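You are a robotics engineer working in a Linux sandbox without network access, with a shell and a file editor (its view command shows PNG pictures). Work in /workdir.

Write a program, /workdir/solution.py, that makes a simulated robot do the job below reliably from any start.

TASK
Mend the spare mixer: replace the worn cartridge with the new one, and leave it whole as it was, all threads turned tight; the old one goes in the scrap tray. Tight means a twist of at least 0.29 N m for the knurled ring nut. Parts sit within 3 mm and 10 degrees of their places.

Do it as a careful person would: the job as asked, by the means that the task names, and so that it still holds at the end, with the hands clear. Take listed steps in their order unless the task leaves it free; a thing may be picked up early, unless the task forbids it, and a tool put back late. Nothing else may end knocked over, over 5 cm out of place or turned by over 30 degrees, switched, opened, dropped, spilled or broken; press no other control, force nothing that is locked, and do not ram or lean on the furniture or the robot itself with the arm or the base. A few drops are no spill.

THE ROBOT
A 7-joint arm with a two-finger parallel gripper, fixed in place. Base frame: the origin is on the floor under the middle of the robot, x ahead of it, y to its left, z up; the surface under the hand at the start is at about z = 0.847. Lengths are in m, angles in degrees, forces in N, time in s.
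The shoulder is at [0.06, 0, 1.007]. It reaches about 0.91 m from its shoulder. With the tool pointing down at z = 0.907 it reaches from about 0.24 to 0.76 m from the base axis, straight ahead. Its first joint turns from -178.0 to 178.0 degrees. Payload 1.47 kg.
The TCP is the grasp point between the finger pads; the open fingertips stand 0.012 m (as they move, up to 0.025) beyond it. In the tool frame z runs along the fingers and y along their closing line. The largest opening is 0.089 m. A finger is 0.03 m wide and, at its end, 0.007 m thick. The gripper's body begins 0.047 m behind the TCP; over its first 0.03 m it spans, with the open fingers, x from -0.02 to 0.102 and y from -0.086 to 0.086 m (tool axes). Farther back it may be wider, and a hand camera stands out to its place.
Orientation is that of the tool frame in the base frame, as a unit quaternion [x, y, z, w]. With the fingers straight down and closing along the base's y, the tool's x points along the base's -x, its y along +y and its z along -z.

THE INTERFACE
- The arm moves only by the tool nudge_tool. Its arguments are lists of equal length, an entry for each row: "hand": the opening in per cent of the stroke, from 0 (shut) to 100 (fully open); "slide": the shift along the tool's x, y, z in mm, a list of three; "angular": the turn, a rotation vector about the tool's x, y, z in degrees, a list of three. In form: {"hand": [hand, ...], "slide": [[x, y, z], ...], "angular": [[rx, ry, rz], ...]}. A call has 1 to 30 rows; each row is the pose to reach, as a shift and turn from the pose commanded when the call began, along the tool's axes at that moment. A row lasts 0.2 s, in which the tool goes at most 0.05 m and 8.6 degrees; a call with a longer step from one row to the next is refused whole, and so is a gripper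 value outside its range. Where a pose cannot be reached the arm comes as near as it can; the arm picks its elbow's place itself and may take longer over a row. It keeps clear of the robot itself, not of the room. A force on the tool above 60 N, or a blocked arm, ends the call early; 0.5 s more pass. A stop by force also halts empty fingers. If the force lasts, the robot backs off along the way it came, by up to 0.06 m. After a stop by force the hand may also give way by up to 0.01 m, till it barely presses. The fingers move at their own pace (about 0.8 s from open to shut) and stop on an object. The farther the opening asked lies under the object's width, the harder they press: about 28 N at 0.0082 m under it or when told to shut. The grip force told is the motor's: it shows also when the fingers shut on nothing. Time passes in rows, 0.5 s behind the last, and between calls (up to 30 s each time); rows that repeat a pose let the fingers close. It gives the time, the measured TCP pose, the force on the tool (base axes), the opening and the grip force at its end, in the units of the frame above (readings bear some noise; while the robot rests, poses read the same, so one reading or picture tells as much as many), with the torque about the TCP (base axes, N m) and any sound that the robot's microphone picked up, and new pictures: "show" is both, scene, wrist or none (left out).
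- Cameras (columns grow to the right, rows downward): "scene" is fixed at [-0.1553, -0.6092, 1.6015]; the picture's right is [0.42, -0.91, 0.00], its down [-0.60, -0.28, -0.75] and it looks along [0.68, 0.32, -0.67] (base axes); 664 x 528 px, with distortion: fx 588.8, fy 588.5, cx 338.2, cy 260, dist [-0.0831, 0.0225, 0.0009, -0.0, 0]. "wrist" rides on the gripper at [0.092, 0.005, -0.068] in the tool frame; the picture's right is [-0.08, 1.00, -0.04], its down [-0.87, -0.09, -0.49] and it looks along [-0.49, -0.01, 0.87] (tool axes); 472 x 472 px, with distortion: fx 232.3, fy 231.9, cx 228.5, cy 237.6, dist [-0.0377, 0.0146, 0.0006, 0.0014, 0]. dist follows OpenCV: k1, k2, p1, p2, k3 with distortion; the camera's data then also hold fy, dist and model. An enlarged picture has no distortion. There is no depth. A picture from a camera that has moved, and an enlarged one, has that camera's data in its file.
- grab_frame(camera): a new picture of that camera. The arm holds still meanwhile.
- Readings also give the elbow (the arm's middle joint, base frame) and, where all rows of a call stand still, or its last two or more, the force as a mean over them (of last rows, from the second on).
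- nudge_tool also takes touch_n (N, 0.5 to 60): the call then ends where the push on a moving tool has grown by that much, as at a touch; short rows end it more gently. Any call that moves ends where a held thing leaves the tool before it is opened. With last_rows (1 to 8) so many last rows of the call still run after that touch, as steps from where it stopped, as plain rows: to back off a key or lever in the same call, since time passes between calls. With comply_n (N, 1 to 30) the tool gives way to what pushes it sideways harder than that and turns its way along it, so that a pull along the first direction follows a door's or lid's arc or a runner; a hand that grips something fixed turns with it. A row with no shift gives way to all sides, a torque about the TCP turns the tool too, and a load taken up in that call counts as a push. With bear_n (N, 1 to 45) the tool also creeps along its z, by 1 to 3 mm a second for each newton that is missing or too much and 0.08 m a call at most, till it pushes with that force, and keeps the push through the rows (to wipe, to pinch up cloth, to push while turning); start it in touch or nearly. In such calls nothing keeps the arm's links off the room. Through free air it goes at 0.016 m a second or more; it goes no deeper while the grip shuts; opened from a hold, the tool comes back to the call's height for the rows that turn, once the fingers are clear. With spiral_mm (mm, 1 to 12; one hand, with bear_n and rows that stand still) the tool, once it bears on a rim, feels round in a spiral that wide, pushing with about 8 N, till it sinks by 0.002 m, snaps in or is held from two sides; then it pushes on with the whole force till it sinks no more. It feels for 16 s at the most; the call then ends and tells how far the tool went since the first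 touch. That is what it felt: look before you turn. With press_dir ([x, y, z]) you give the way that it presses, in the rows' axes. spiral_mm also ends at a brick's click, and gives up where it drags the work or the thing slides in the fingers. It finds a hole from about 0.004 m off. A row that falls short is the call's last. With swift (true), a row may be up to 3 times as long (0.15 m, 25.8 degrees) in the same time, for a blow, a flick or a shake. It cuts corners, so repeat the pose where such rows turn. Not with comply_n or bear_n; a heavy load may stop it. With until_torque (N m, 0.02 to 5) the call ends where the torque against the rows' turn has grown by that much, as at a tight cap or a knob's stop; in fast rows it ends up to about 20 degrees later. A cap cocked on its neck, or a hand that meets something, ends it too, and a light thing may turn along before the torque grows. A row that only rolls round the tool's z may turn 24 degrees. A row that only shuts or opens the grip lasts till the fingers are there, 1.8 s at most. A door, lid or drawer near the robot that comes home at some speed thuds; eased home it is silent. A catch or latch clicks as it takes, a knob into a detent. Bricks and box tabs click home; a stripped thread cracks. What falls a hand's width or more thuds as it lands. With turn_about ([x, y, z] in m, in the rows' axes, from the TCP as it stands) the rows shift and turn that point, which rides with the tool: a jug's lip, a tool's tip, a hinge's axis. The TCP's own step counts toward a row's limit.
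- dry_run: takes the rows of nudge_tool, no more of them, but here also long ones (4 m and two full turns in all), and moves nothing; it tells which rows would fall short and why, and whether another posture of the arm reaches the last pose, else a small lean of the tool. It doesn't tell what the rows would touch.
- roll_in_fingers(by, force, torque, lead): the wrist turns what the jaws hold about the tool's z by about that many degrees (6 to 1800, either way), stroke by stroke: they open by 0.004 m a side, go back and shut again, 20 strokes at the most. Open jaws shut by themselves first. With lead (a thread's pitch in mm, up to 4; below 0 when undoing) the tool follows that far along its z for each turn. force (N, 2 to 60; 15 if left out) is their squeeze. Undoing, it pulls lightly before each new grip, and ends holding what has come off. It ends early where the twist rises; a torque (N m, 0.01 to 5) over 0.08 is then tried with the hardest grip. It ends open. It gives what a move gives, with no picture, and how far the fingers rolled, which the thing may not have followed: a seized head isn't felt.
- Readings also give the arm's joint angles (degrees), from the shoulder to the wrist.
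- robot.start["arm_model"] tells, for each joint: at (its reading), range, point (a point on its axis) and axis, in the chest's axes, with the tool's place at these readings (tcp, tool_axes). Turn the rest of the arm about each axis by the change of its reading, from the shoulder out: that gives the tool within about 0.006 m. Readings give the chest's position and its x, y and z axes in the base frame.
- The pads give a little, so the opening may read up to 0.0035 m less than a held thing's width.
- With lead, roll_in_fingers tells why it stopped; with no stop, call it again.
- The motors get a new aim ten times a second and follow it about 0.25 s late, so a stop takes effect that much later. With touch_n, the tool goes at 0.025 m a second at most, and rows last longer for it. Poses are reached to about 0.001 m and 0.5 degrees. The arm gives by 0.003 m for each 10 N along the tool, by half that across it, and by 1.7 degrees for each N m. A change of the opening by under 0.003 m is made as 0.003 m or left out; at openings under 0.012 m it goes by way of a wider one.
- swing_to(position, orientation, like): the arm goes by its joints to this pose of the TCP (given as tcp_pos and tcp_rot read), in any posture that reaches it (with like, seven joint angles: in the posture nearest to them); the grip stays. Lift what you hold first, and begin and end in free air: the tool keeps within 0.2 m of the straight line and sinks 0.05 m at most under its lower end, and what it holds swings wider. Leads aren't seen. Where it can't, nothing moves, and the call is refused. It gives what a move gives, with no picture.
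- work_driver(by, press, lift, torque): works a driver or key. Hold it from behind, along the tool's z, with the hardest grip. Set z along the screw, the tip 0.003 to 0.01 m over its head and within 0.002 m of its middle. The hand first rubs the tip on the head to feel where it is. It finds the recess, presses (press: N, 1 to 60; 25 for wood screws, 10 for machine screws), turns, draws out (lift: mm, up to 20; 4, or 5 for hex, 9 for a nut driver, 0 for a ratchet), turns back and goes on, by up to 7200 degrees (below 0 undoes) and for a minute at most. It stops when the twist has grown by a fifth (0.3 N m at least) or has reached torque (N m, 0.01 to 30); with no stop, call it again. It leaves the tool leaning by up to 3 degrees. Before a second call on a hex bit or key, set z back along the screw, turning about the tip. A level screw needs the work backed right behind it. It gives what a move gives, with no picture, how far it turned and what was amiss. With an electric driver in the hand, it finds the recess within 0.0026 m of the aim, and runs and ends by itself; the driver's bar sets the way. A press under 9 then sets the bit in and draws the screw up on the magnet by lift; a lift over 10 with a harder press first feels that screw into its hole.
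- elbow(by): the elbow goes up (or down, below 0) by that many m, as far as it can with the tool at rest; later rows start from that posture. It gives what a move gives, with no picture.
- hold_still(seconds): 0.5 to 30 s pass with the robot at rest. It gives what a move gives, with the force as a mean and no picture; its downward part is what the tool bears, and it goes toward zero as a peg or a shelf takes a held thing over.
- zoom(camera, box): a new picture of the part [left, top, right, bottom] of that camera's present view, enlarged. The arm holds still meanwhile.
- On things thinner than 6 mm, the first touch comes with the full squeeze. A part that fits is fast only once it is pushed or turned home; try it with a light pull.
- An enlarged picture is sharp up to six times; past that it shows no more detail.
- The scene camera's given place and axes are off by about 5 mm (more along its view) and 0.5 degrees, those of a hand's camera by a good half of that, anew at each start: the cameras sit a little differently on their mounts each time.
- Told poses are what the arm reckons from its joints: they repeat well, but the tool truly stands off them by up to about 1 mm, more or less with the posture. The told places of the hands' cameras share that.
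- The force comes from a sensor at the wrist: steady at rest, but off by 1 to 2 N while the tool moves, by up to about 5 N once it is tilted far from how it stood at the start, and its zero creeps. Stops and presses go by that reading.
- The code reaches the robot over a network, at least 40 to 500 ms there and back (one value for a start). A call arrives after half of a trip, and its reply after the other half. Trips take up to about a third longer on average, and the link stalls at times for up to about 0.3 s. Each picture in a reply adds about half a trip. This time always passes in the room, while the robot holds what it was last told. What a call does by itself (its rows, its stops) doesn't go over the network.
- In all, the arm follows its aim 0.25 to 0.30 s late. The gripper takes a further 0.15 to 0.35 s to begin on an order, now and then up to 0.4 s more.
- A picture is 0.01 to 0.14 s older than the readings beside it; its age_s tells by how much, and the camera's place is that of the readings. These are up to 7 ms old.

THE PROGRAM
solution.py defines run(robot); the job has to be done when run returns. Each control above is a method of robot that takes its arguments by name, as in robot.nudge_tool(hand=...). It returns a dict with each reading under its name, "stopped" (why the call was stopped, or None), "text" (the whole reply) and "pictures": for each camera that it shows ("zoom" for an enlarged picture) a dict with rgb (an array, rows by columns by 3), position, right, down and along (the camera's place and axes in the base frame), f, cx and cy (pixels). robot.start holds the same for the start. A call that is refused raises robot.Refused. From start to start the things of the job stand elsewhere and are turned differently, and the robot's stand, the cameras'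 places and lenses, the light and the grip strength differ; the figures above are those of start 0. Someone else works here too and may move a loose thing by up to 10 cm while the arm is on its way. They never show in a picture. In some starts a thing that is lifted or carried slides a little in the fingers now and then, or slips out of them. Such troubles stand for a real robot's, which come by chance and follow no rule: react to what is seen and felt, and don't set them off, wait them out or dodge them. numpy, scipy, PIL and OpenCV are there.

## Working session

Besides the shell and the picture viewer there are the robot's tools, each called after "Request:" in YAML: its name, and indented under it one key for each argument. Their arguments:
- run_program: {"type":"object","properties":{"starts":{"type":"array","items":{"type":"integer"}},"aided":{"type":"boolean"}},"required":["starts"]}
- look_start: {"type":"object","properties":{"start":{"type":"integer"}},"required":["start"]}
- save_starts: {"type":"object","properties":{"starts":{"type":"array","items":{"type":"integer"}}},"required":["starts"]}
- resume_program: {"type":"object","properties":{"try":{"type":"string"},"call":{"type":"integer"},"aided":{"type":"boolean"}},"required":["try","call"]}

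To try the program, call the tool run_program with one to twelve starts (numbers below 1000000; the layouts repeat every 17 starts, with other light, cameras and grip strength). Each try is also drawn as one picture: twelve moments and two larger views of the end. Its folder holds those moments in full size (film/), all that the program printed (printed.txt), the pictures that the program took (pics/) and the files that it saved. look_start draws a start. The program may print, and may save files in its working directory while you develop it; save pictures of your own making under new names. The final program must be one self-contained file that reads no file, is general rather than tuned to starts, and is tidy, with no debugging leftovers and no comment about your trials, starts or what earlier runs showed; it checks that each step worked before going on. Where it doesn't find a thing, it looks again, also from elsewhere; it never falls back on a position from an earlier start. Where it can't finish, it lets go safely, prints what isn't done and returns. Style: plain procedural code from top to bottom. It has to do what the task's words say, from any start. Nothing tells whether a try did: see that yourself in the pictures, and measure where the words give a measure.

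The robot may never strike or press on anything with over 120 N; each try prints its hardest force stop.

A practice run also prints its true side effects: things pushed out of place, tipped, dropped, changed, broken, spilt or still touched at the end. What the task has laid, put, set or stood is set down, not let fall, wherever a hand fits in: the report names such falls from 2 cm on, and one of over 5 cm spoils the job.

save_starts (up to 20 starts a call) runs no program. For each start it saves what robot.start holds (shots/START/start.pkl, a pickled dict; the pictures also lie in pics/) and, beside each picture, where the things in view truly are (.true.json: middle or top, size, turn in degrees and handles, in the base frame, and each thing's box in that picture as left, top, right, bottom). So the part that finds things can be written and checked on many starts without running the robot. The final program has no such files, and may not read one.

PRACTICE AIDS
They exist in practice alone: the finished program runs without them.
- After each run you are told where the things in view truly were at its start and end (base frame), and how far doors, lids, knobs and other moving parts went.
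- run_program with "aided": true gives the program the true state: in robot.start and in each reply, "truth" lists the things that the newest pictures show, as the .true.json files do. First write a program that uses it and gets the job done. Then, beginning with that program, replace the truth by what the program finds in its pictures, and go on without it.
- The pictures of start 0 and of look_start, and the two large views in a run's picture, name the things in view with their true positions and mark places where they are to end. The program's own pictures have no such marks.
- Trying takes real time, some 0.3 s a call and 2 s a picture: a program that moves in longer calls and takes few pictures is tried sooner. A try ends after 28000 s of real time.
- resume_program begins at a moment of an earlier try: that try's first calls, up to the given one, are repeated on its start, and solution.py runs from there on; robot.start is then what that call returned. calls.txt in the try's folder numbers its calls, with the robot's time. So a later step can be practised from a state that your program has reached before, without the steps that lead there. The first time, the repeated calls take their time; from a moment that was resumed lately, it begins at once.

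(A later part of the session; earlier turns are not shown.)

```bash
cd /workdir && sed -n 420,830p dev/core.py
```

```text
def jaws(gap):
    arm.hand = float(np.clip(100 * gap / OPENING, 0, 100))
    send([[0, 0, 0]])


def force_at_rest():
    shift([0, 0, 0])
    return force()


def give_way(load):
    """The sideways step that takes most of this load off the tool."""
    return 0.0001 * load * [1, 1, 0] * (np.hypot(*load[:2]) > 2.5)


def ease(zero):
    """Lets the arm's springiness out, so that it does not jump when the fingers open."""
    for _ in range(6):
        load = force() - zero
        if np.linalg.norm(load) < 4:
            break
        shift(give_way(load) + 0.0003 * load[2] * UP)


def drive(z, limit, zero):
    """Pushes or pulls the held part toward a height, with no more than a force, and tells whether it got there."""
    way = np.sign(z - tcp()[2])
    for _ in range(40):
        load = force() - zero
        spare = limit + way * load[2]
        if way * (z - tcp()[2]) < 0 or spare < 0:
            break
        shift(give_way(load) + way * min(0.003, 0.0004 * (spare + 3)) * UP)
    return way * (z - tcp()[2]) < 0


def bear_down(zero):
    """Presses ever harder with the fingertips, till the part under them snaps in or the full force is on."""
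    gone = np.zeros(3)
    for _ in range(25):
        load = force() - zero
        if load[2] > 47 or arm.snapped:
            break
        step = give_way(load) - min(0.003, 0.0005 * (50 - load[2])) * UP
        shift(step)
        gone += step
    shift(-gone)


def wide_view():
    return remount(as_view(arm.robot.grab_frame(camera="wrist")["pictures"]["wrist"]), arm.mount)


def close_view(point, radius):
    """An enlarged view of a ball round a point."""
    p, R = hand_pose()
    local = R.T @ (point - p)
    size = np.array(arm.camera["tone"].shape[1::-1])
    half = radius * arm.camera["K"][0, 0] / ((local - arm.camera["eye"]) @ arm.camera["axes"][:, 2])
    half = np.clip(half, 25, size.min() / 2 - 1)
    middle = np.clip(project(arm.camera, local), half, size - half)
    reply = arm.robot.zoom(camera="wrist", box=[int(v) for v in (*(middle - half), *(middle + half))])
    return remount(as_view(reply["pictures"]["zoom"]), arm.mount)


# ---------------------------------------------------------------- the map of the table

def disc(radius):
    return cv2.getStructuringElement(cv2.MORPH_ELLIPSE, (2 * radius + 1, 2 * radius + 1))


def filled(size, corners):
    return cv2.fillConvexPoly(np.zeros(size[:2], np.uint8), cv2.convexHull(np.int32(np.clip(corners, -9e3, 9e3))), 1)


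def cell_of(points):
    return np.clip(np.round((points - site.cells[0, 0])[..., :2] / CELL).astype(int), 0, len(site.cells) - 1)


def centre_map(centre):
    site.cells = centre + grid((110 * CELL, CELL), (110 * CELL, CELL), (0, 1)).reshape(221, 221, 3)


def overlay(views, masks, level):
    """The sum of the views' masks on a plane at that level over the table."""
    return sum(sample(mask, project(view, site.cells + level * UP)) for view, mask in zip(views, masks))


def peaks(heat, radius):
    """The strength and place of each blob of about this radius, strongest first."""
    heat = np.subtract(*(cv2.GaussianBlur(np.float32(heat), (0, 0), k * radius / CELL) for k in (0.7, 1.8)))
    tops = (heat == cv2.dilate(heat, disc(int(1.5 * radius / CELL)))) & (heat > 0.15 * heat.max())
    return sorted(zip(heat[tops], site.cells[tops]), key=lambda peak: -peak[0])[:12]


def find_tray():
    votes = overlay(site.views, [likeness(view, "red") for view in site.views], 0.02)
    for _, place in peaks(votes ** 2, 0.06):
        middle = tuple(cell_of(place))
        labels = cv2.connectedComponents(np.uint8(votes > 0.6 * cv2.dilate(votes, disc(5))[middle]))[1]
        label = cv2.dilate(np.float32(labels), disc(5))[middle]
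        centre, (length, width), yaw = cv2.minAreaRect(np.float32(site.cells[labels == label][:, :2]))
        solid = (labels == label).sum() * CELL ** 2 > 0.7 * length * width
        if solid and 0.075 < min(length, width) and max(length, width) < 0.19:
            shape = {"bars": [(-500 * length, 500 * length, 500 * width, 0, 28, 0)]}
            return upright(shape, [*centre, place[2]], yaw, [1, 1])
    raise Mishap("the scrap tray is not in sight")


def open_ground(view):
    """Where a picture shows the bare table, the board or the tray."""
    mask = np.uint8(likeness(view, "table") > 0.5)
    for body, colour in ((site.stand, "wood"), (site.tray, "red")):
        area = cv2.dilate(filled(mask.shape, project(view, pieces(body)[0])), disc(4))
        mask |= cv2.dilate(area & (likeness(view, colour) > 0.3), disc(3))
    return cv2.dilate(cv2.erode(mask, disc(2)), disc(3))


def draw_map():
    """Carves the space over the table: it is free wherever two views see open ground through it."""
    site.tray = find_tray()
    masks = [open_ground(view) for view in site.views]
    solid = np.uint8(overlay(site.views, masks, 0.01) < 2)
    overhang = cv2.dilate(solid, disc(4))
    site.heights = np.zeros(solid.shape, np.float32)
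    for level in np.arange(0.01, 0.3, 0.01):
        solid = cv2.dilate(solid, disc(1)) & overhang & (overlay(site.views, masks, level) < 2)
        site.heights[solid > 0] = level + 0.015
    site.ground = np.float32(overlay(site.views, masks, 0.02))


def obstacles():
    """Heights over the table, the known things by their shapes, with a narrow, a fair and a wide margin."""
    known = np.zeros_like(site.heights)
    for body in (site.stand, site.tray, *site.parts.values()):
        for corners in pieces(body):
            area = filled(known.shape, cell_of(corners)[:, ::-1])
            site.heights[cv2.dilate(area, disc(3)) > 0] = 0
            known = np.maximum(known, area * np.float32(corners[:, 2].max() - site.stand["p"][2]))
    return np.dstack([cv2.dilate(np.maximum(known, site.heights), disc(margin)) for margin in (1, 3, 6)])


def hand_points(gap):
    """Points on the underside of fingers, knuckles, body, camera, plug and wrist, and of what is held."""
    slabs = [(-0.015, 0.015, gap / 2 + 0.009, -0.024), (-0.015, 0.015, gap / 2 + 0.04, 0.02),
             (-0.03, 0.03, 0.086, 0.045), (0, 0.12, 0.03, 0.04), (-0.07, 0.05, 0.06, 0.08), (-0.1, 0.1, 0.1, 0.19)]
    points = [(x, y, z) for x0, x1, half, z in slabs for x in np.linspace(x0, x1, int((x1 - x0) / 0.02) + 2)
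              for y in np.linspace(-half, half, int(half / 0.01) + 2)]
    for corners in pieces(arm.load) if arm.load else []:
        points += [*corners, corners.mean(0), arm.load["p"]]
    return np.array(points)


def hang(lean):
    """How far the hand, or what it holds, reaches under the TCP."""
    return -(hand_points(0) @ turn("y", -lean)[2]).min()


def intrusion(stances, gap):
    """How far the hand would have to rise from each stance to clear all things, for each of the three margins."""
    places, turns = pose_of(stances)
    points = places[:, None] + hand_points(gap) @ turns.transpose(0, 2, 1)
    heights = obstacles()[tuple(np.moveaxis(cell_of(points), -1, 0))]
    return np.where(heights > 0, site.stand["p"][2] + heights - points[..., 2:], -1).max(1)


def awkwardness(stances, gap):
    """A cost for each stance: things in the way, the ends of the reach, the end of the wrist's range."""
    crowding = np.maximum(intrusion(stances, gap), 0) @ [100, 20, 2]
    strain = 5000 * overreach(stances) + 100 * np.maximum(0.3 - stances[:, 0], 0)
    return crowding + strain + 100 * (abs(stances[:, 3]) > MAX_TWIST) + 0.0002 * abs(stances[:, 3])


def travel(goal):
    """Goes up, across and down toward a stance, as far down as the map shows it clear."""
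    start, routes, gap = stance_now(), [], arm.reply["finger_gap"]
    d = goal - start
    count = int(max(np.hypot(d[0], np.radians(d[1]) * goal[0]) / 0.022, np.hypot(d[1] - d[3], d[4]) / 6.5)) + 2
    for bend in (0, 0.07, 0.14, 0.21):
        path = np.linspace(start, goal, count + int(bend / 0.015))
        path[:, 0] -= np.minimum(bend * np.sin(np.linspace(0, np.pi, len(path))), np.maximum(path[:, 0] - 0.28, 0))
        needed = path[:, 2] + intrusion(path, gap)[:, 1] + 0.02
        path[:, 2] = np.clip(ceiling(path), min(start[2], goal[2]), max(needed.max(), start[2], goal[2]))
        routes.append((30 * max((needed - path[:, 2]).max(), 0.01) + 100 * overreach(path).max() + bend, path))
    path = min(routes, key=lambda route: route[0])[1]
    if overreach(path[-1]) > 0.006 or path[-1, 2] < goal[2] - 0.03:
        raise Mishap("the place is out of reach")
    end = goal.copy()
    end[2] = min(path[-1, 2], goal[2] + max(intrusion(goal[None], gap)[0, 0] + 0.01, 0))
    if intrusion(path, gap)[:, 0].max() > 0:
        creep([*path, end])
    else:
        follow([*path, end])


def lower_to(goal):
    creep([goal])
    settle(goal)


def rise():
    """Straight up, till the fingers and what they hold are over the stem or the parts."""
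    here = stance_now()
    over = level(STEM_TOP + 15 if apart(tcp(), site.stand["p"]) < 0.06 else 70)[2] + hang(here[4]) + 0.015
    go_to_height(max(here[2], min(over, ceiling(here))), 0.01)


def level(millimetres):
    """The point on the mixer's axis at this nominal height."""
    return placed(site.stand, millimetres * UP)


# ---------------------------------------------------------------- finding things

def go_high():
    """Up to the height of the start, drawing the arm in as far as that needs."""
    here = stance_now()
    inner = min(here[0], WRIST_IN + np.sqrt((ARM_LENGTH - 0.007) ** 2 - (arm.high + WRIST_UP - SHOULDER[2]) ** 2))
    if here[2] < arm.high - 0.01:
        travel(np.array([inner, here[1], arm.high, here[3], 0]))


def survey():
    """Wide views from high up, from beyond the work, from its sides and from before it."""
    radius, bearing = stance(site.centre, 0)[:2]
    far = min(radius + 0.05, 0.15 + np.sqrt(0.63 ** 2 - (arm.high + 0.206 - SHOULDER[2]) ** 2))
    near, beside = max(radius - 0.25, 0.3), max(far - 0.2, 0.3)
    go_high()
    site.views = []
    for r, side, twist, lean in ((near, 22, -140, 0), (beside, 38, -45, 0), (far, 14, 0, 20), (far, -14, 0, 20),
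                                 (beside, -38, 45, 0), (near, -22, 140, 0)):
        goal = np.array([r, bearing + side + site.swerve, arm.high, twist, lean])
        follow([goal], 0.04)
        if abs(arm.reply["joint angles"][0] - goal[1]) > 20:
            swing(goal)
        site.views.append(wide_view())


def look_at(point, radius, slant, twist):
    """An enlarged view of a ball round a point, from a handy stance near this twist that has a free line of sight."""
    yaws, distances = np.tile(np.arange(0, 360, 15), 4), np.repeat([0.18, 0.22, 0.27, 0.33], 24)
    eyes = point + distances[:, None] * (np.sin(np.radians(slant)) * unit(yaws) + np.cos(np.radians(slant)) * UP)
    options = stance(eyes - turn("z", yaws[:, None]) @ arm.camera["eye"], yaws)
    sight = np.linspace(point, eyes, 24)[8:]
    hidden = (obstacles()[..., 0][tuple(np.moveaxis(cell_of(sight), -1, 0))] > sight[..., 2] - level(0)[2]).any(0)
    cost = awkwardness(options, 0.07) + hidden + 4 * distances + 0.002 * abs(options[:, 3] - twist)
    travel(options[cost.argmin()])
    return close_view(point, radius)


def board_places(views):
    """Where the views agree on a wooden patch of the board's size, at any likely height, clearest first."""
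    masks = [likeness(view, "wood") for view in views]
    found, places = [], []
    for height in np.arange(-0.12, 0.15, 0.015) if len(views) > 1 else [0.015]:
        found += [(value, place + height * UP) for value, place in peaks(overlay(views, masks, height) ** 2, 0.06)]
    for _, place in sorted(found, key=lambda peak: -peak[0]):
        if 0.38 < apart(place, SHOULDER) < 0.8 and all(apart(place, other) > 0.09 for other in places):
            places.append(place)
    return places


def fit_mixer(views, place):
    """Fits the board, then the whole mixer on it, and with them the camera's seat on its bracket."""
    boards = [upright(BOARD, place + 0.015 * UP, yaw, [s, s]) for yaw in range(0, 180, 6) for s in (0.88, 0.97, 1.07)]
    board = match(views, boards, grid((0.056, 0.008), (0.056, 0.008), (0.06, 0.012)), 0.005)[0]
    board = refine(views, board, [0.02, 0.02, 0.02, 0, 0, 0.1, 0.1, 0] + MOUNT_PLAY, 0.012)
    wide = board["scale"][0]
    mixers = [upright(MIXER, board["p"] - 0.01 * wide * unit(yaw), yaw, [wide, tall])
              for yaw in (yaw_of(board), yaw_of(board) + 180) for tall in np.arange(0.76, 1.22, 0.02)]
    mixer = match([remount(view, board["mount"]) for view in views], mixers,
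                  grid((0.004, 0.002), (0.004, 0.002), (0.009, 0.003)), 0.0015)[0]
    return refine(views, mixer, MIXER_PLAY + MOUNT_PLAY, 0.006)


def adopt(mixer, fix):
    """Takes this as the mixer's pose, with all its parts on it, and corrects the camera's mount."""
    arm.mount = arm.mount + fix
    site.views = [remount(view, fix) for view in site.views]
    site.stand = dict(mixer, shape=STAND)
    site.parts = {name: seated(name) for name in ("lever", "shroud", "nut", "worn cartridge")}
    centre_map(mixer["p"])
    draw_map()
    site.first_ground = site.ground


def seated(name):
    return dict(site.stand, name=name, shape=PARTS[name].shape, p=level(PARTS[name].seat))


def first_guesses():
    """Places to look for the mixer: where the scene camera sees wood, where it points, and to either side of that."""
    along = site.scene["axes"][:, 2]
    aim = site.scene["eye"] + along * (arm.high - 0.375 - site.scene["eye"][2]) / along[2]
    centre_map(aim)
    return board_places([site.scene])[:2] + [SHOULDER + turn("z", side) @ (aim - SHOULDER) for side in (0, 30, -30)]


def find_mixer():
    """Surveys the next of the guessed places, maps the table round it and fits the mixer from close by."""
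    site.centre = site.guesses.pop(0)
    site.guesses.append(site.centre)
    survey()
    site.stand = None
    centre_map(site.centre)
    places = board_places(site.views + [site.scene])[:4] or [site.centre]
    mixer = max((fit_mixer(site.views, place) for place in places), key=lambda fit: fit["score"])
    if mixer["score"] < 0.5:
        raise Mishap("the mixer is not in sight")
    if apart(mixer["p"], site.centre) > 0.08:
        site.guesses.insert(0, mixer["p"])
        raise Mishap("the views are not centred on the mixer")
    adopt(mixer, mixer["mount"])
    views = [look_at(level(160), 0.09, slant, twist) for slant, twist in ((30, 85), (5, 0), (30, -85))]
    mixer = refine(site.views + views, mixer, MIXER_PLAY + MOUNT_PLAY, 0.006)
    if mixer["score"] < 0.62:
        raise Mishap("the close views do not show the mixer")
    adopt(mixer, mixer["mount"])


def covers(body, place):
    """Whether a place is over the body's first block: the mixer's board, or the tray."""
    x0, x1, half = body["shape"]["bars"][0][:3]
    x, y, _ = 1000 * body["R"].T @ (place - body["p"]) / body["scale"][0]
    return x0 < x < x1 and abs(y) < half


def floor_under(place):
    """The point on the board, the tray's bottom or the table at a place."""
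    return np.array([*place[:2], level(15 if covers(site.stand, place) else 4 if covers(site.tray, place) else 0)[2]])


def middle_of(body):
    return placed(body, PARTS[body["name"]].top / 2 * UP)


def standing(body):
    return body["R"][2, 2] > 0.7


def on_mixer(place):
    return apart(place, site.stand["p"]) < 0.01


def resting_poses(name, floor):
    """The ways in which a part can stand or lie with its middle over a point."""
    poses = []
    for tilt, spin in PARTS[name].rests:
        for yaw in range(0, 360, 10 if tilt == 90 or "bars" in PARTS[name].shape else 360):
            body = dict(seated(name), p=np.zeros(3), R=turn("ZYZ", [yaw, tilt, spin]))
            lowest = min(np.vstack(pieces(body))[:, 2].min(), 0)
            poses.append(dict(body, p=floor - [*middle_of(body)[:2], lowest], tilt=tilt))
    return poses


def inspect(name, place):
    """Looks closely at a place from two sides; gives the part's pose if it is there."""
    floor = floor_under(place)
    jaws(0.07)
    views = [look_at(floor + 0.025 * UP, 0.1 if name == "lever" else 0.06, slant, 9 * site.swerve) for slant in (0, 31)]
    poses = match(views, resting_poses(name, floor), grid((0.024, 0.0015), (0.024, 0.0015), (0, 1)), 0.001)
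    fits = []
    for tilt in {tilt for tilt, _ in PARTS[name].rests}:
        play = [0.003, 0.003, 0.002, 0.05, 0.05, 0.2] if tilt else [0.003, 0.003, 0.001, 0, 0, 0.2]
        fits += [refine(views, pose, play, 0.003) for pose in [pose for pose in poses if pose["tilt"] == tilt][:3]]
    body = max(fits, key=lambda fit: fit["score"] + 0.04 * standing(fit))
    if body["score"] < 0.58:
        return None
    if name == "new cartridge" and standing(body):
        yaws = yaw_of(body) + np.arange(0, 360, 90)
        lugs = np.array([placed(dict(body, R=turn("z", yaw)), [(14.3, y, 29) for y in (-1, 0, 1)]) for yaw in yaws])
        redness = sample(views[0]["chroma"], project(views[0], lugs))[..., 0].sum(1)
        body = refine(views, dict(body, R=turn("z", yaws[redness.argmax()])), [0.001, 0.001, 0.001, 0, 0, 0.1], 0.001)
    return body


def feel_top(name, press=False):
    """The height of a part's top on the mixer, by the fingertips. They press it home first if asked."""
    top = level((NUT_TIGHT if name == "nut" else PARTS[name].seat) + PARTS[name].top) + TIPS * UP
    options = stance(top, yaw_of(site.stand) + np.arange(0, 360, 15))
    goal = options[awkwardness(options, 0.03).argmin()]
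    rise()
    jaws(width("new cartridge") + 0.007 if name in ("shroud", "nut") else 0)
    travel(raised(goal, 0.03))
    lower_to(raised(goal, 0.03))
    zero = force_at_rest()
    if follow([raised(goal, -0.014)], 0.002, touch_n=3) and press:
        bear_down(zero)
        settle(raised(goal, tcp()[2] - top[2] + 0.005))
        follow([raised(goal, -0.014)], 0.002, touch_n=3)
    height = tcp()[2] - TIPS
    follow([raised(goal, 0.035)])
    return height


def feel_for(name):
    """Gives the part's pose if the fingertips meet it on the mixer, and notes how high it stood at first."""
    top = feel_top(name)
    proud = top + 0.0005 - level(PARTS[name].seat + PARTS[name].top)[2]
    if proud < (-0.0075 if name == "nut" else -0.003) * site.stand["scale"][1]:
        return None
    site.tops.setdefault(PARTS[name].seat, top)
    return carried(seated(name), proud * UP, np.eye(3))


def likely_places(name):
    """Where the last survey shows blue, for the new cartridge, or else ground that has come to be covered."""
    if name == "new cartridge":
        heat = overlay(site.views, [likeness(view, "blue") for view in site.views], 0.015) ** 2
    else:
        heat = (site.first_ground - site.ground) / np.maximum(site.first_ground, 3)
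```

```bash
cd /workdir && sed -n 830,1260p dev/core.py; cat dev/dbg.py; cat dev/pr.sh
```

```text
        heat = (site.first_ground - site.ground) / np.maximum(site.first_ground, 3)
    known = np.array([corners.mean(0) for body in site.parts.values() for corners in pieces(body)] + [level(0)])
    return [place for _, place in peaks(heat, 0.015)
            if apart(known, place).min() > 0.028 and 0.2 < apart(place, SHOULDER) < 0.85][:4]


def find(name):
    """Looks for a part where it was last known to be or, if that is nowhere, wherever the last survey suggests."""
    for place in [middle_of(site.parts[name])] if name in site.parts else likely_places(name):
        body = feel_for(name) if on_mixer(place) else inspect(name, place)
        if body:
            site.parts[name] = body
            return body
    site.parts.pop(name, None)
    raise Mishap(f"the {name} is not where it was looked for")


def gauge_mixer():
    """Sets the heights right by touching the lever."""
    error = (feel_top("lever") + 0.0005 - level(PARTS["lever"].seat + PARTS["lever"].top)[2]) * UP
    if abs(error[2]) > 0.012:
        find_mixer()
        raise Mishap("the lever is not at the height that the pictures gave")
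    adopt(dict(site.stand, p=site.stand["p"] + error), np.r_[arm.camera["axes"].T @ error, 0, 0, 0])


def centre_on_shroud():
    """Finds the mixer's axis by letting the shroud draw the shut fingers to itself, two ways."""
    point = seated("shroud")["p"] + (TIPS + 0.002) * UP
    yaws = yaw_of(site.stand) + np.array([135, 225])
    jaws(width("shroud") + 0.016)
    travel(raised(stance(point, yaws[0]), 0.065))
    for yaw in yaws:
        lower_to(stance(point, yaw))
        shut_on(width("shroud"))
        point = point + unit(yaw + 90) * ((tcp() - point) @ unit(yaw + 90))
        jaws(width("shroud") + 0.016)
    site.stand["p"] = np.array([*point[:2], site.stand["p"][2]])
    site.parts.update({name: seated(name) for name in ("shroud", "nut", "worn cartridge")})


# ---------------------------------------------------------------- handling parts

def width(name):
    return PARTS[name].width * site.stand["scale"][0] / 1000


def shut_on(span):
    jaws(0)
    shift([0, 0, 0])
    if abs(arm.reply["finger_gap"] - span) > 0.004:
        jaws(span + 0.016)
        raise Mishap("the part is not between the fingers")


def holds(body):
    """Where a part can be held as it lies: the lowest point for the fingertips, the hand's yaw, the width between."""
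    part, axis, mm = PARTS[body["name"]], body["R"][:, 2], body["scale"] / 1000
    radius, lever = part.shape["lathe"][0][0] * mm[0], body["name"] == "lever"
    if standing(body):
        offsets = [a for a in range(0, 360, 15) if not lever or abs(unit(a)[1]) < 0.6]
        return [(placed(body, part.shoulder * UP), yaw_of(body) + a, width(body["name"])) for a in offsets]
    if axis[2] < -0.7:
        return [(placed(body, 19 * UP), yaw_of(body) + a, 2 * radius) for a in range(90, 450, 180 if lever else 30)]
    sink = min(radius, 0.016) * UP
    across = [(placed(body, part.waist * UP) - sink, heading(axis) + a, 2 * radius) for a in (0, 180)]
    return across + [(middle_of(body) - sink, heading(axis) + a, part.top * mm[1]) for a in (90, 270)]


def best_grip(body):
    """The stance to take a part in, its width there, and which of its own axes is to be up when it is put down.

    A part is kept level when taken straight from above or with a lean toward the camera, which reaches farther. Taken
    with the opposite lean, it can be tipped by a quarter turn on its way down.
    """
    points, yaws, spans = zip(*holds(body))
    homes = np.zeros(len(yaws))
    if standing(body) and body["name"] in ("lever", "new cartridge"):
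        homes = awkwardness(stance(level(STEM_TOP), np.array(yaws) - yaw_of(body) + yaw_of(site.stand)), spans[0] + 0.02)
    grips = []
    for point, yaw, span, home in zip(points, yaws, spans, homes - homes.min()):
        tolls = {0: home} if on_mixer(point) else {0: home, 30: 8, -28: 12} if standing(body) else {0: 0, 30: 3, -28: 0}
        for lean, toll in tolls.items():
            tips = point + (0.002 + 0.015 * abs(unit(lean)[1])) * UP
            goal = stance(tips + TIPS * turn("ZY", [yaw, -lean])[:, 2], yaw, lean)
            up = body["R"].T @ (unit(yaw) if lean < 0 else UP)
            cost = awkwardness(np.array([goal, raised(goal, 0.05)]), span + 0.02).max() + toll - 2 * up[2]
            cost += 2 * sum(np.allclose(goal, balked, 0, [0.01, 1.5, 0.01, 20, 1]) for balked in site.balked)
            grips.append((cost + 0.002 * abs(lean), goal, span, up))
    return min(grips, key=lambda grip: grip[0])[1:]


def grasp(name):
    """Lifts a part from where it is, and tells whether it now hangs upright and straight in the fingers."""
    body = site.parts.pop(name)
    goal, span, up = best_grip(body)
    site.parts[name] = body
    over = raised(goal, np.vstack(pieces(body))[:, 2].max() + TIPS + 0.016 - goal[2])
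    site.balked.append(goal)
    jaws(span + 0.02)
    travel(over)
    lower_to(over)
    lower_to(goal)
    zero = force_at_rest()
    shut_on(span)
    site.balked.pop()
    p, R = hand_pose()
    arm.load = dict(carried(site.parts.pop(name), -R.T @ p, R.T), up=up)
    if not on_mixer(body["p"]):
        go_to_height(p[2] + 0.03, 0.01)
    elif not drive(p[2] + PARTS[name].entry / 1000 + 0.004, 50, zero):
        ease(zero)
        let_go()
        raise Mishap(f"the {name} does not come off")
    rise()
    return standing(body) and goal[4] == 0


def pick(name):
    """Takes a part up. One that has fallen over, or is hard to get at, is first stood on a free spot."""
    for _ in range(5):
        if on_mixer(find(name)["p"]) and name == "nut":
            unscrew()
        if grasp(name):
            return
        set_aside()
    raise Mishap(f"the {name} does not stand up")


def weigh_up():
    """Sees how the part sits in the fingers."""
    p, R = hand_pose()
    view = close_view(p - 0.012 * R[:, 2], 0.048)
    view = dict(view, eye=R.T @ (view["eye"] - p), axes=R.T @ view["axes"])
    poses = [carried(arm.load, 0, turn("y", pitch)) for pitch in (0, 6, -6, 12, -12, 20, -20)]
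    poses = poses[:1] + match([view], poses, grid((0.014, 0.0007), (0, 1), (0.014, 0.0007)), 0.0005)[:2]
    fits = [refine([view], pose, [0.003, 0.0005, 0.003, 0.005, 0.05, 0.02], 0.002) for pose in poses]
    best = max(fits, key=lambda fit: fit["score"])
    if best["score"] > 0.5:
        arm.load = dict(best, p=best["p"] - middle_of(best) * [0, 1, 0])
    return best["score"] > 0.5


def holding_at(floor, yaws):
    """The stances in which the held part rests on a point, the right way up."""
    up = arm.load["R"] @ arm.load["up"]
    lean = np.degrees(np.arctan2(up[0], up[2]))
    foot = [*(turn("y", -lean) @ middle_of(arm.load))[:2], -hang(lean)]
    return stance(floor - turn("z", np.reshape(yaws, (-1, 1))) @ foot, yaws, lean)


def let_go():
    site.parts[arm.load["name"]] = carried(arm.load, *hand_pose())
    arm.load = None
    jaws(arm.reply["finger_gap"] + 0.02)


def set_down(floor, yaw):
    """Lowers the held part onto a point till it touches, lets go and draws the fingers back."""
    travel(raised(holding_at(floor, yaw)[0], 0.035))
    weigh_up()
    goal = holding_at(floor, yaw)[0]
    creep([raised(goal, 0.008)])
    if not follow([raised(goal, -0.012)], 0.002, touch_n=3):
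        raise Mishap("there is no ground under the part")
    let_go()
    roll(0, -20)
    roll(0, -25)
    rise()


def set_aside():
    """Puts the held part on a free spot near the mixer, with room to take it up again."""
    room = cv2.distanceTransform(np.uint8(obstacles()[..., 0] == 0), cv2.DIST_L2, 5)[::3, ::3] * CELL
    spots = site.cells[::3, ::3]
    usable = (room > 0.03) & (apart(spots, site.stand["p"]) < 0.4) & (abs(apart(spots, SHOULDER) - 0.5) < 0.15)
    spots, room, choices = spots[usable], room[usable], []
    if not len(spots):
        raise Mishap("there is no free spot on the table")
    plain = arm.load["R"][2, 2] > 0.9
    toll = apart(spots, site.stand["p"]) + 4 * np.maximum((0.065 if plain else 0.13) - room, 0)
    for twist in range(-90, 91, 30) if plain else (-100, -70, 70, 100):
        yaws = heading(spots - SHOULDER) - twist
        cost = awkwardness(holding_at(spots, yaws), 0.07) + toll
        for lean in () if plain else (0, -28):
            cost += awkwardness(stance(spots + 0.03 * UP, yaws + heading(arm.load["R"][:, 2]), lean), 0.07)
        choices.append((cost.min(), spots[cost.argmin()], yaws[cost.argmin()]))
    set_down(*min(choices, key=lambda choice: choice[0])[1:])


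def over_seat():
    """The stance in which the held part would sit on the mixer, a keyed one the right way round."""
    foot = seated(arm.load["name"])["p"]
    if "bars" in arm.load["shape"]:
        return holding_at(foot, yaw_of(site.stand) - yaw_of(arm.load))[0]
    options = holding_at(foot, yaw_of(site.stand) + np.arange(0, 360, 15))
    return options[(awkwardness(options, 0.06) + 0.002 * abs(options[:, 3] - stance_now()[3])).argmin()]


def put_on():
    """Lowers the held part onto the mixer's axis, feeling its way past the rims, and lets go."""
    name = arm.load["name"]
    hover = level(112 if name == "new cartridge" else STEM_TOP)[2] + 0.008 - seated(name)["p"][2]
    travel(raised(over_seat(), hover + 0.012))
    zero = force_at_rest()
    arm.snapped = False
    for attempt in range(12):
        if not weigh_up() or arm.load["R"][2, 2] < 0.985 or abs(arm.load["p"][0]) > 0.009:
            raise Mishap(f"the {name} has shifted in the fingers")
        p, R = pose_of(over_seat())
        goal = stance(p + 0.0006 * np.sqrt(attempt) * unit(137.5 * attempt),
                      heading(R[:, 0]) + (0, 0, 3, -3)[attempt % 4], over_seat()[4])
        entry = goal[2] + PARTS[name].entry * site.stand["scale"][1] / 1000
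        lower_to(raised(goal, hover))
        follow([raised(goal, -0.003)], 0.003, touch_n=5)
        if tcp()[2] < entry or drive(entry, 12, zero):
            break
        ease(zero)
        go_to_height(goal[2] + hover + 0.005, 0.01)
    else:
        raise Mishap(f"the {name} catches on a rim")
    if name == "new cartridge":
        for twist in (3, -6, 9, -12, 16, -20, 10):
            if tcp()[2] < goal[2] + 0.002 or drive(goal[2] + 0.002, 45, zero):
                break
            ease(zero)
            roll(twist, step=3)
        else:
            raise Mishap("the lug does not find its slot")
    ease(zero)
    let_go()
    site.parts[name] = seated(name)


# ---------------------------------------------------------------- the ring nut

def free_arc():
    """The widest range of the wrist's twist in which the hand clears all things round the nut."""
    twists = np.arange(-120, 121, 10)
    point = level(STEM_TOP) + TIPS * UP
    depth = intrusion(stance(point, heading(point - SHOULDER) - twists), 0.06)[:, 1]
    free = np.r_[0, depth <= max(np.percentile(depth, 25), 0.002), 0]
    starts, ends = np.flatnonzero(np.diff(free) > 0), np.flatnonzero(np.diff(free) < 0)
    widest = np.argmax(ends - starts)
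    return twists[starts[widest]], twists[ends[widest] - 1]


def round_nut(twist, lift):
    """Brings the open fingers round the nut, at this twist and this far over its lowest place."""
    point = level(NUT_TIGHT) + (TIPS + 0.001 + lift) * UP
    jaws(width("nut") + 0.014)
    roll(twist - stance_now()[3])
    lower_to(stance(point, heading(point - SHOULDER) - twist))


def unscrew():
    """Undoes the nut stroke by stroke, till a light tug lifts it."""
    low, high = free_arc()
    zero = force_at_rest()
    for turned in range(0, 3000, high - low):
        round_nut(high, min(turned / 360 * PITCH, 5) / 1000)
        shut_on(width("nut"))
        roll(-10, step=3)
        roll(low - high + 10, (low - high) / 360 * PITCH, step=20)
        before = tcp()[2]
        shift(0.004 * UP)
        free = tcp()[2] > before + 0.0025 and (force() - zero)[2] > -3
        shift(-0.004 * UP)
        if free:
            jaws(width("nut") + 0.014)
            site.parts["nut"] = seated("nut")
            return rise()
    raise Mishap("the nut does not come free")


def tighten():
    """Runs the nut down and tightens it against the wrist's torque reading; gives the torque reached, or 0."""
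    low, high = free_arc()
    for _ in range(0, 2400, high - low):
        round_nut(low, 0.002)
        shut_on(width("nut"))
        if roll(high - low, 1 + (high - low) / 360 * PITCH, step=10, until_torque=0.15):
            break
    for torque in (0.4, 0.4, 0.36, 0.33, 0.31):
        round_nut((low + high) / 2, 0.0005)
        arm.reply = arm.robot.roll_in_fingers(by=60, force=28, torque=torque, lead=PITCH)
        if "rose to the torque" in arm.reply["text"]:
            return torque
    return 0


# ---------------------------------------------------------------- the job

def wake(robot):
    """Reads the start and brings the arm into a posture with the elbow up and the wrist in mid-range."""
    vars(arm).update(robot=robot, reply=robot.start, hand=100.0, load=None, snapped=False, mount=np.zeros(6))
    p, R = hand_pose()
    camera = as_view(robot.start["pictures"]["wrist"])
    arm.camera = dict(camera, eye=R.T @ (camera["eye"] - p), axes=R.T @ camera["axes"])
    arm.high = p[2]
    vars(site).update(stand=None, parts={}, tops={}, balked=[], scene=as_view(robot.start["pictures"]["scene"]))
    site.guesses = first_guesses()
    go_to_height(min(p[2] + 0.05, ceiling(stance_now()) - 0.01))
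    radius, bearing, z = stance_now()[:3]
    if not swing(np.array([radius, bearing, z, 0, 0])):
        swing(np.array([0.4, bearing, z, 0, 0]))


def take_off(name):
    pick(name)
    set_aside()


def scrap(name):
    """Stands a part in the tray, and sees that the tray is still round it."""
    pick(name)
    spots = np.repeat(placed(site.tray, grid((20, 10), (20, 10), (0, 1)) + 4 * UP), 24, 0)
    yaws = np.resize(np.arange(0, 360, 15), len(spots))
    best = np.argmin(awkwardness(raised(holding_at(spots, yaws), 0.03), 0.04) + 5 * apart(spots, site.tray["p"]))
    set_down(spots[best], yaws[best])
    take_stock()
    if not covers(site.tray, site.parts[name]["p"]):
        raise Mishap("the tray has been moved")


def refit(name):
    """Puts a part on and presses it till it stands as low as it, or its forerunner, stood before."""
    pick(name)
    put_on()
    for _ in range(3):
        proud = feel_top(name, press=not arm.snapped) - site.tops[PARTS[name].seat]
        if abs(proud) < (0.002 if arm.snapped or name == "new cartridge" else 0.0006):
            print(f"The {name} is home, {1000 * proud:+.1f} mm off the former height.")
            return
    raise Mishap(f"the {name} does not go home")


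def screw_on(name):
    pick(name)
    put_on()
    torque = tighten()
    proud = feel_top(name) - site.tops[PARTS[name].seat]
    if not torque or proud > 0.0015:
        raise Mishap("the nut does not come down tight")
    print(f"The nut is tightened to {torque} N m, {1000 * proud:+.1f} mm off the former height.")


def back_off():
    if arm.hand == 0 and not arm.load:
        jaws(arm.reply["finger_gap"] + 0.012)
    rise()


def take_stock():
    back_off()
    survey()
    draw_map()


def withdraw():
    if site.stand:
        back_off()
    if arm.load:
        set_aside()
    go_high()


def persist(action, *arguments):
    """Does a step and tells whether it worked. After a mishap it looks the table over, empties the hand and retries."""
    for attempt, swerve in enumerate((0, 0, 0, 8, -8, 4, -4, 0)):
        site.swerve = swerve
        try:
            if attempt and site.stand:
                take_stock()
                if arm.load:
                    set_aside()
            action(*arguments)
            return True
        except (Mishap, arm.robot.Refused) as trouble:
            print(f"Trouble: {trouble}.")
    return False


def run(robot):
    steps = [
        ("find the mixer and the tray", find_mixer),
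        ("measure the mixer", gauge_mixer),
        ("find the new cartridge", find, "new cartridge"),
        ("take off the lever", take_off, "lever"),
        ("find the mixer's axis", centre_on_shroud),
        ("take off the shroud", take_off, "shroud"),
        ("take off the nut", take_off, "nut"),
        ("put the worn cartridge in the tray", scrap, "worn cartridge"),
        ("put in the new cartridge", refit, "new cartridge"),
        ("screw on the nut", screw_on, "nut"),
        ("put on the shroud", refit, "shroud"),
        ("put on the lever", refit, "lever"),
    ]
    wake(robot)
    while steps and persist(*steps[0][1:]):
        steps.pop(0)
    persist(withdraw)
    print(f"Not done: {', '.join(step[0] for step in steps)}." if steps else "The mixer is mended.")


# ======== debugging wrapper (dev only)
import pickle, time, traceback
np.set_printoptions(precision=1, suppress=True, linewidth=200)
META=[]; DEPTH=[0]; TAG=['']
def state():
    r=arm.reply; s=stance_now()
    return f"t{r['t']:.0f} p{np.array(r['tcp_pos'])*1000} w{s[3]:.0f} l{s[4]:.0f} F{force()} g{r['finger_gap']*1000:.1f} j{r['joint angles'][0]-s[1]:.0f}"
def short(x):
    if isinstance(x,dict) and 'p' in x: return f"<p{x['p']*1000} yaw{yaw_of(x):.1f} tilt{np.degrees(np.arccos(np.clip(x['R'][2,2],-1,1))):.1f} sc{x.get('score',0):.2f}>"
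    if isinstance(x,np.ndarray): return str(np.round(x,4).tolist()) if x.size<8 else 'arr'
    if isinstance(x,tuple): return '('+','.join(short(y) for y in x)+')'
    if isinstance(x,list): return '['+','.join(short(y) for y in x)+']' if len(x)<5 and all(isinstance(y,np.ndarray) for y in x) else 'list'
    if callable(x): return x.__name__
    return f"{x:.4f}" if isinstance(x,float) else str(x)
def traced(fn):
    def w(*a,**k):
        pad=' '*DEPTH[0]; head=f"{fn.__name__}({', '.join(short(x) for x in a)})"; old=TAG[0]; TAG[0]=head
        if fn.__name__ in LOUD: print(pad+'>'+head)
        DEPTH[0]+=1
        try: out=fn(*a,**k)
        finally: DEPTH[0]-=1; TAG[0]=old
        if fn.__name__ not in LOUD: print(pad+head,'=',short(out),state(),short(arm.load) if fn.__name__=='weigh_up' else f"s{site.stand['scale']*100}" if fn.__name__=='adopt' else '')
        return out
    w.__name__=fn.__name__
    return w
LOUD={'persist'}
for _n in 'swing survey fit_mixer adopt inspect likely_places best_grip feel_top centre_on_shroud weigh_up grasp set_down put_on persist free_arc unscrew drive bear_down tighten'.split():
    if _n in globals(): globals()[_n]=traced(globals()[_n])
_send=send
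def send(s,t=None,**k):
    try: return _send(s,t,**k)
    finally:
        r=arm.reply; ex=[l for l in r['text'].split('\n') if l.startswith(('heard','stopped')) or 'short' in l]
        txt=' | '.join(ex).replace("the force on the tool changed by as much as was asked; the commanded pose now lies on the row's line, as far along as the tool got","TOUCH")
        if 'drive' in TAG[0] and arm.load and 'worn' in arm.load['name']: print('    pull',np.array(s[-1]),state(),np.array(r['moment'])*100,np.array(r['joint angles']))
        if (ex and not ('TOUCH' in txt and 'heard' not in txt and 'feel_top' in TAG[0])) or np.linalg.norm(force())>8 and ('drive' not in TAG[0] and 'bear' not in TAG[0] or np.linalg.norm(force())>35): print(' '*DEPTH[0]+'!',txt[:90],state())
_as_view=as_view; TRUTH=[None]
def as_view(p):
    META.append(dict(tag=TAG[0],pic={k:v for k,v in p.items() if k!='rgb'},sum=int(p['rgb'].sum()),mount=arm.mount.copy(),pose=hand_pose(),stand=getattr(site,'stand',None),tray=getattr(site,'tray',None),parts=dict(getattr(site,'parts',{})),load=arm.load,truth=TRUTH[0]))
    return _as_view(p)
_draw_map=draw_map; NM=[0]
def draw_map():
    _draw_map(); raw=site.heights.copy(); NM[0]+=1
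    cv2.imwrite(f'map{NM[0]}.png',cv2.applyColorMap(np.uint8(np.hstack([raw,obstacles()[...,0]])/0.33*255),cv2.COLORMAP_TURBO))
class Spy:
    def __init__(s,r): s.r=r; s.start=r.start; s.Refused=r.Refused
    def __getattr__(s,n):
        def f(**k):
            o=getattr(s.r,n)(**k)
            if o.get('truth'):
                TRUTH[0]=o['truth']
                if 'inspect' in TAG[0] and not ('inspect' in META[-1]['tag'] and META[-1]['tag']==TAG[0]):
                    key=TAG[0][8:].split(',')[0]
                    print(' '*DEPTH[0]+'truth',[(t.get('centre'),t.get('yaw'),t.get('tilt')) for t in o['truth'] if key in t['name']])
            return o
        return f
_run=run
def run(robot):
    try: _run(Spy(robot))
    except Exception: traceback.print_exc(file=__import__('sys').stdout)
    pickle.dump(META,open('meta2.pkl','wb'))
    print('cpu',time.process_time()); print(' '*3000)
#!/bin/bash
d=$(ls -d /workdir/runs/* | tail -1); [ -n "$1" ] && d=$(ls -d /workdir/runs/$1*)
echo $d; grep -v "^\[{\|^{" $d/printed.txt | sed "s/joints allow a turn about the tool's z of: \[[^]]*\]//; s/the force on the tool changed by as much as was asked; the commanded pose now lies on the row's line, as far along as the tool got/TOUCH/g" | cut -c1-${2:-260}
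```

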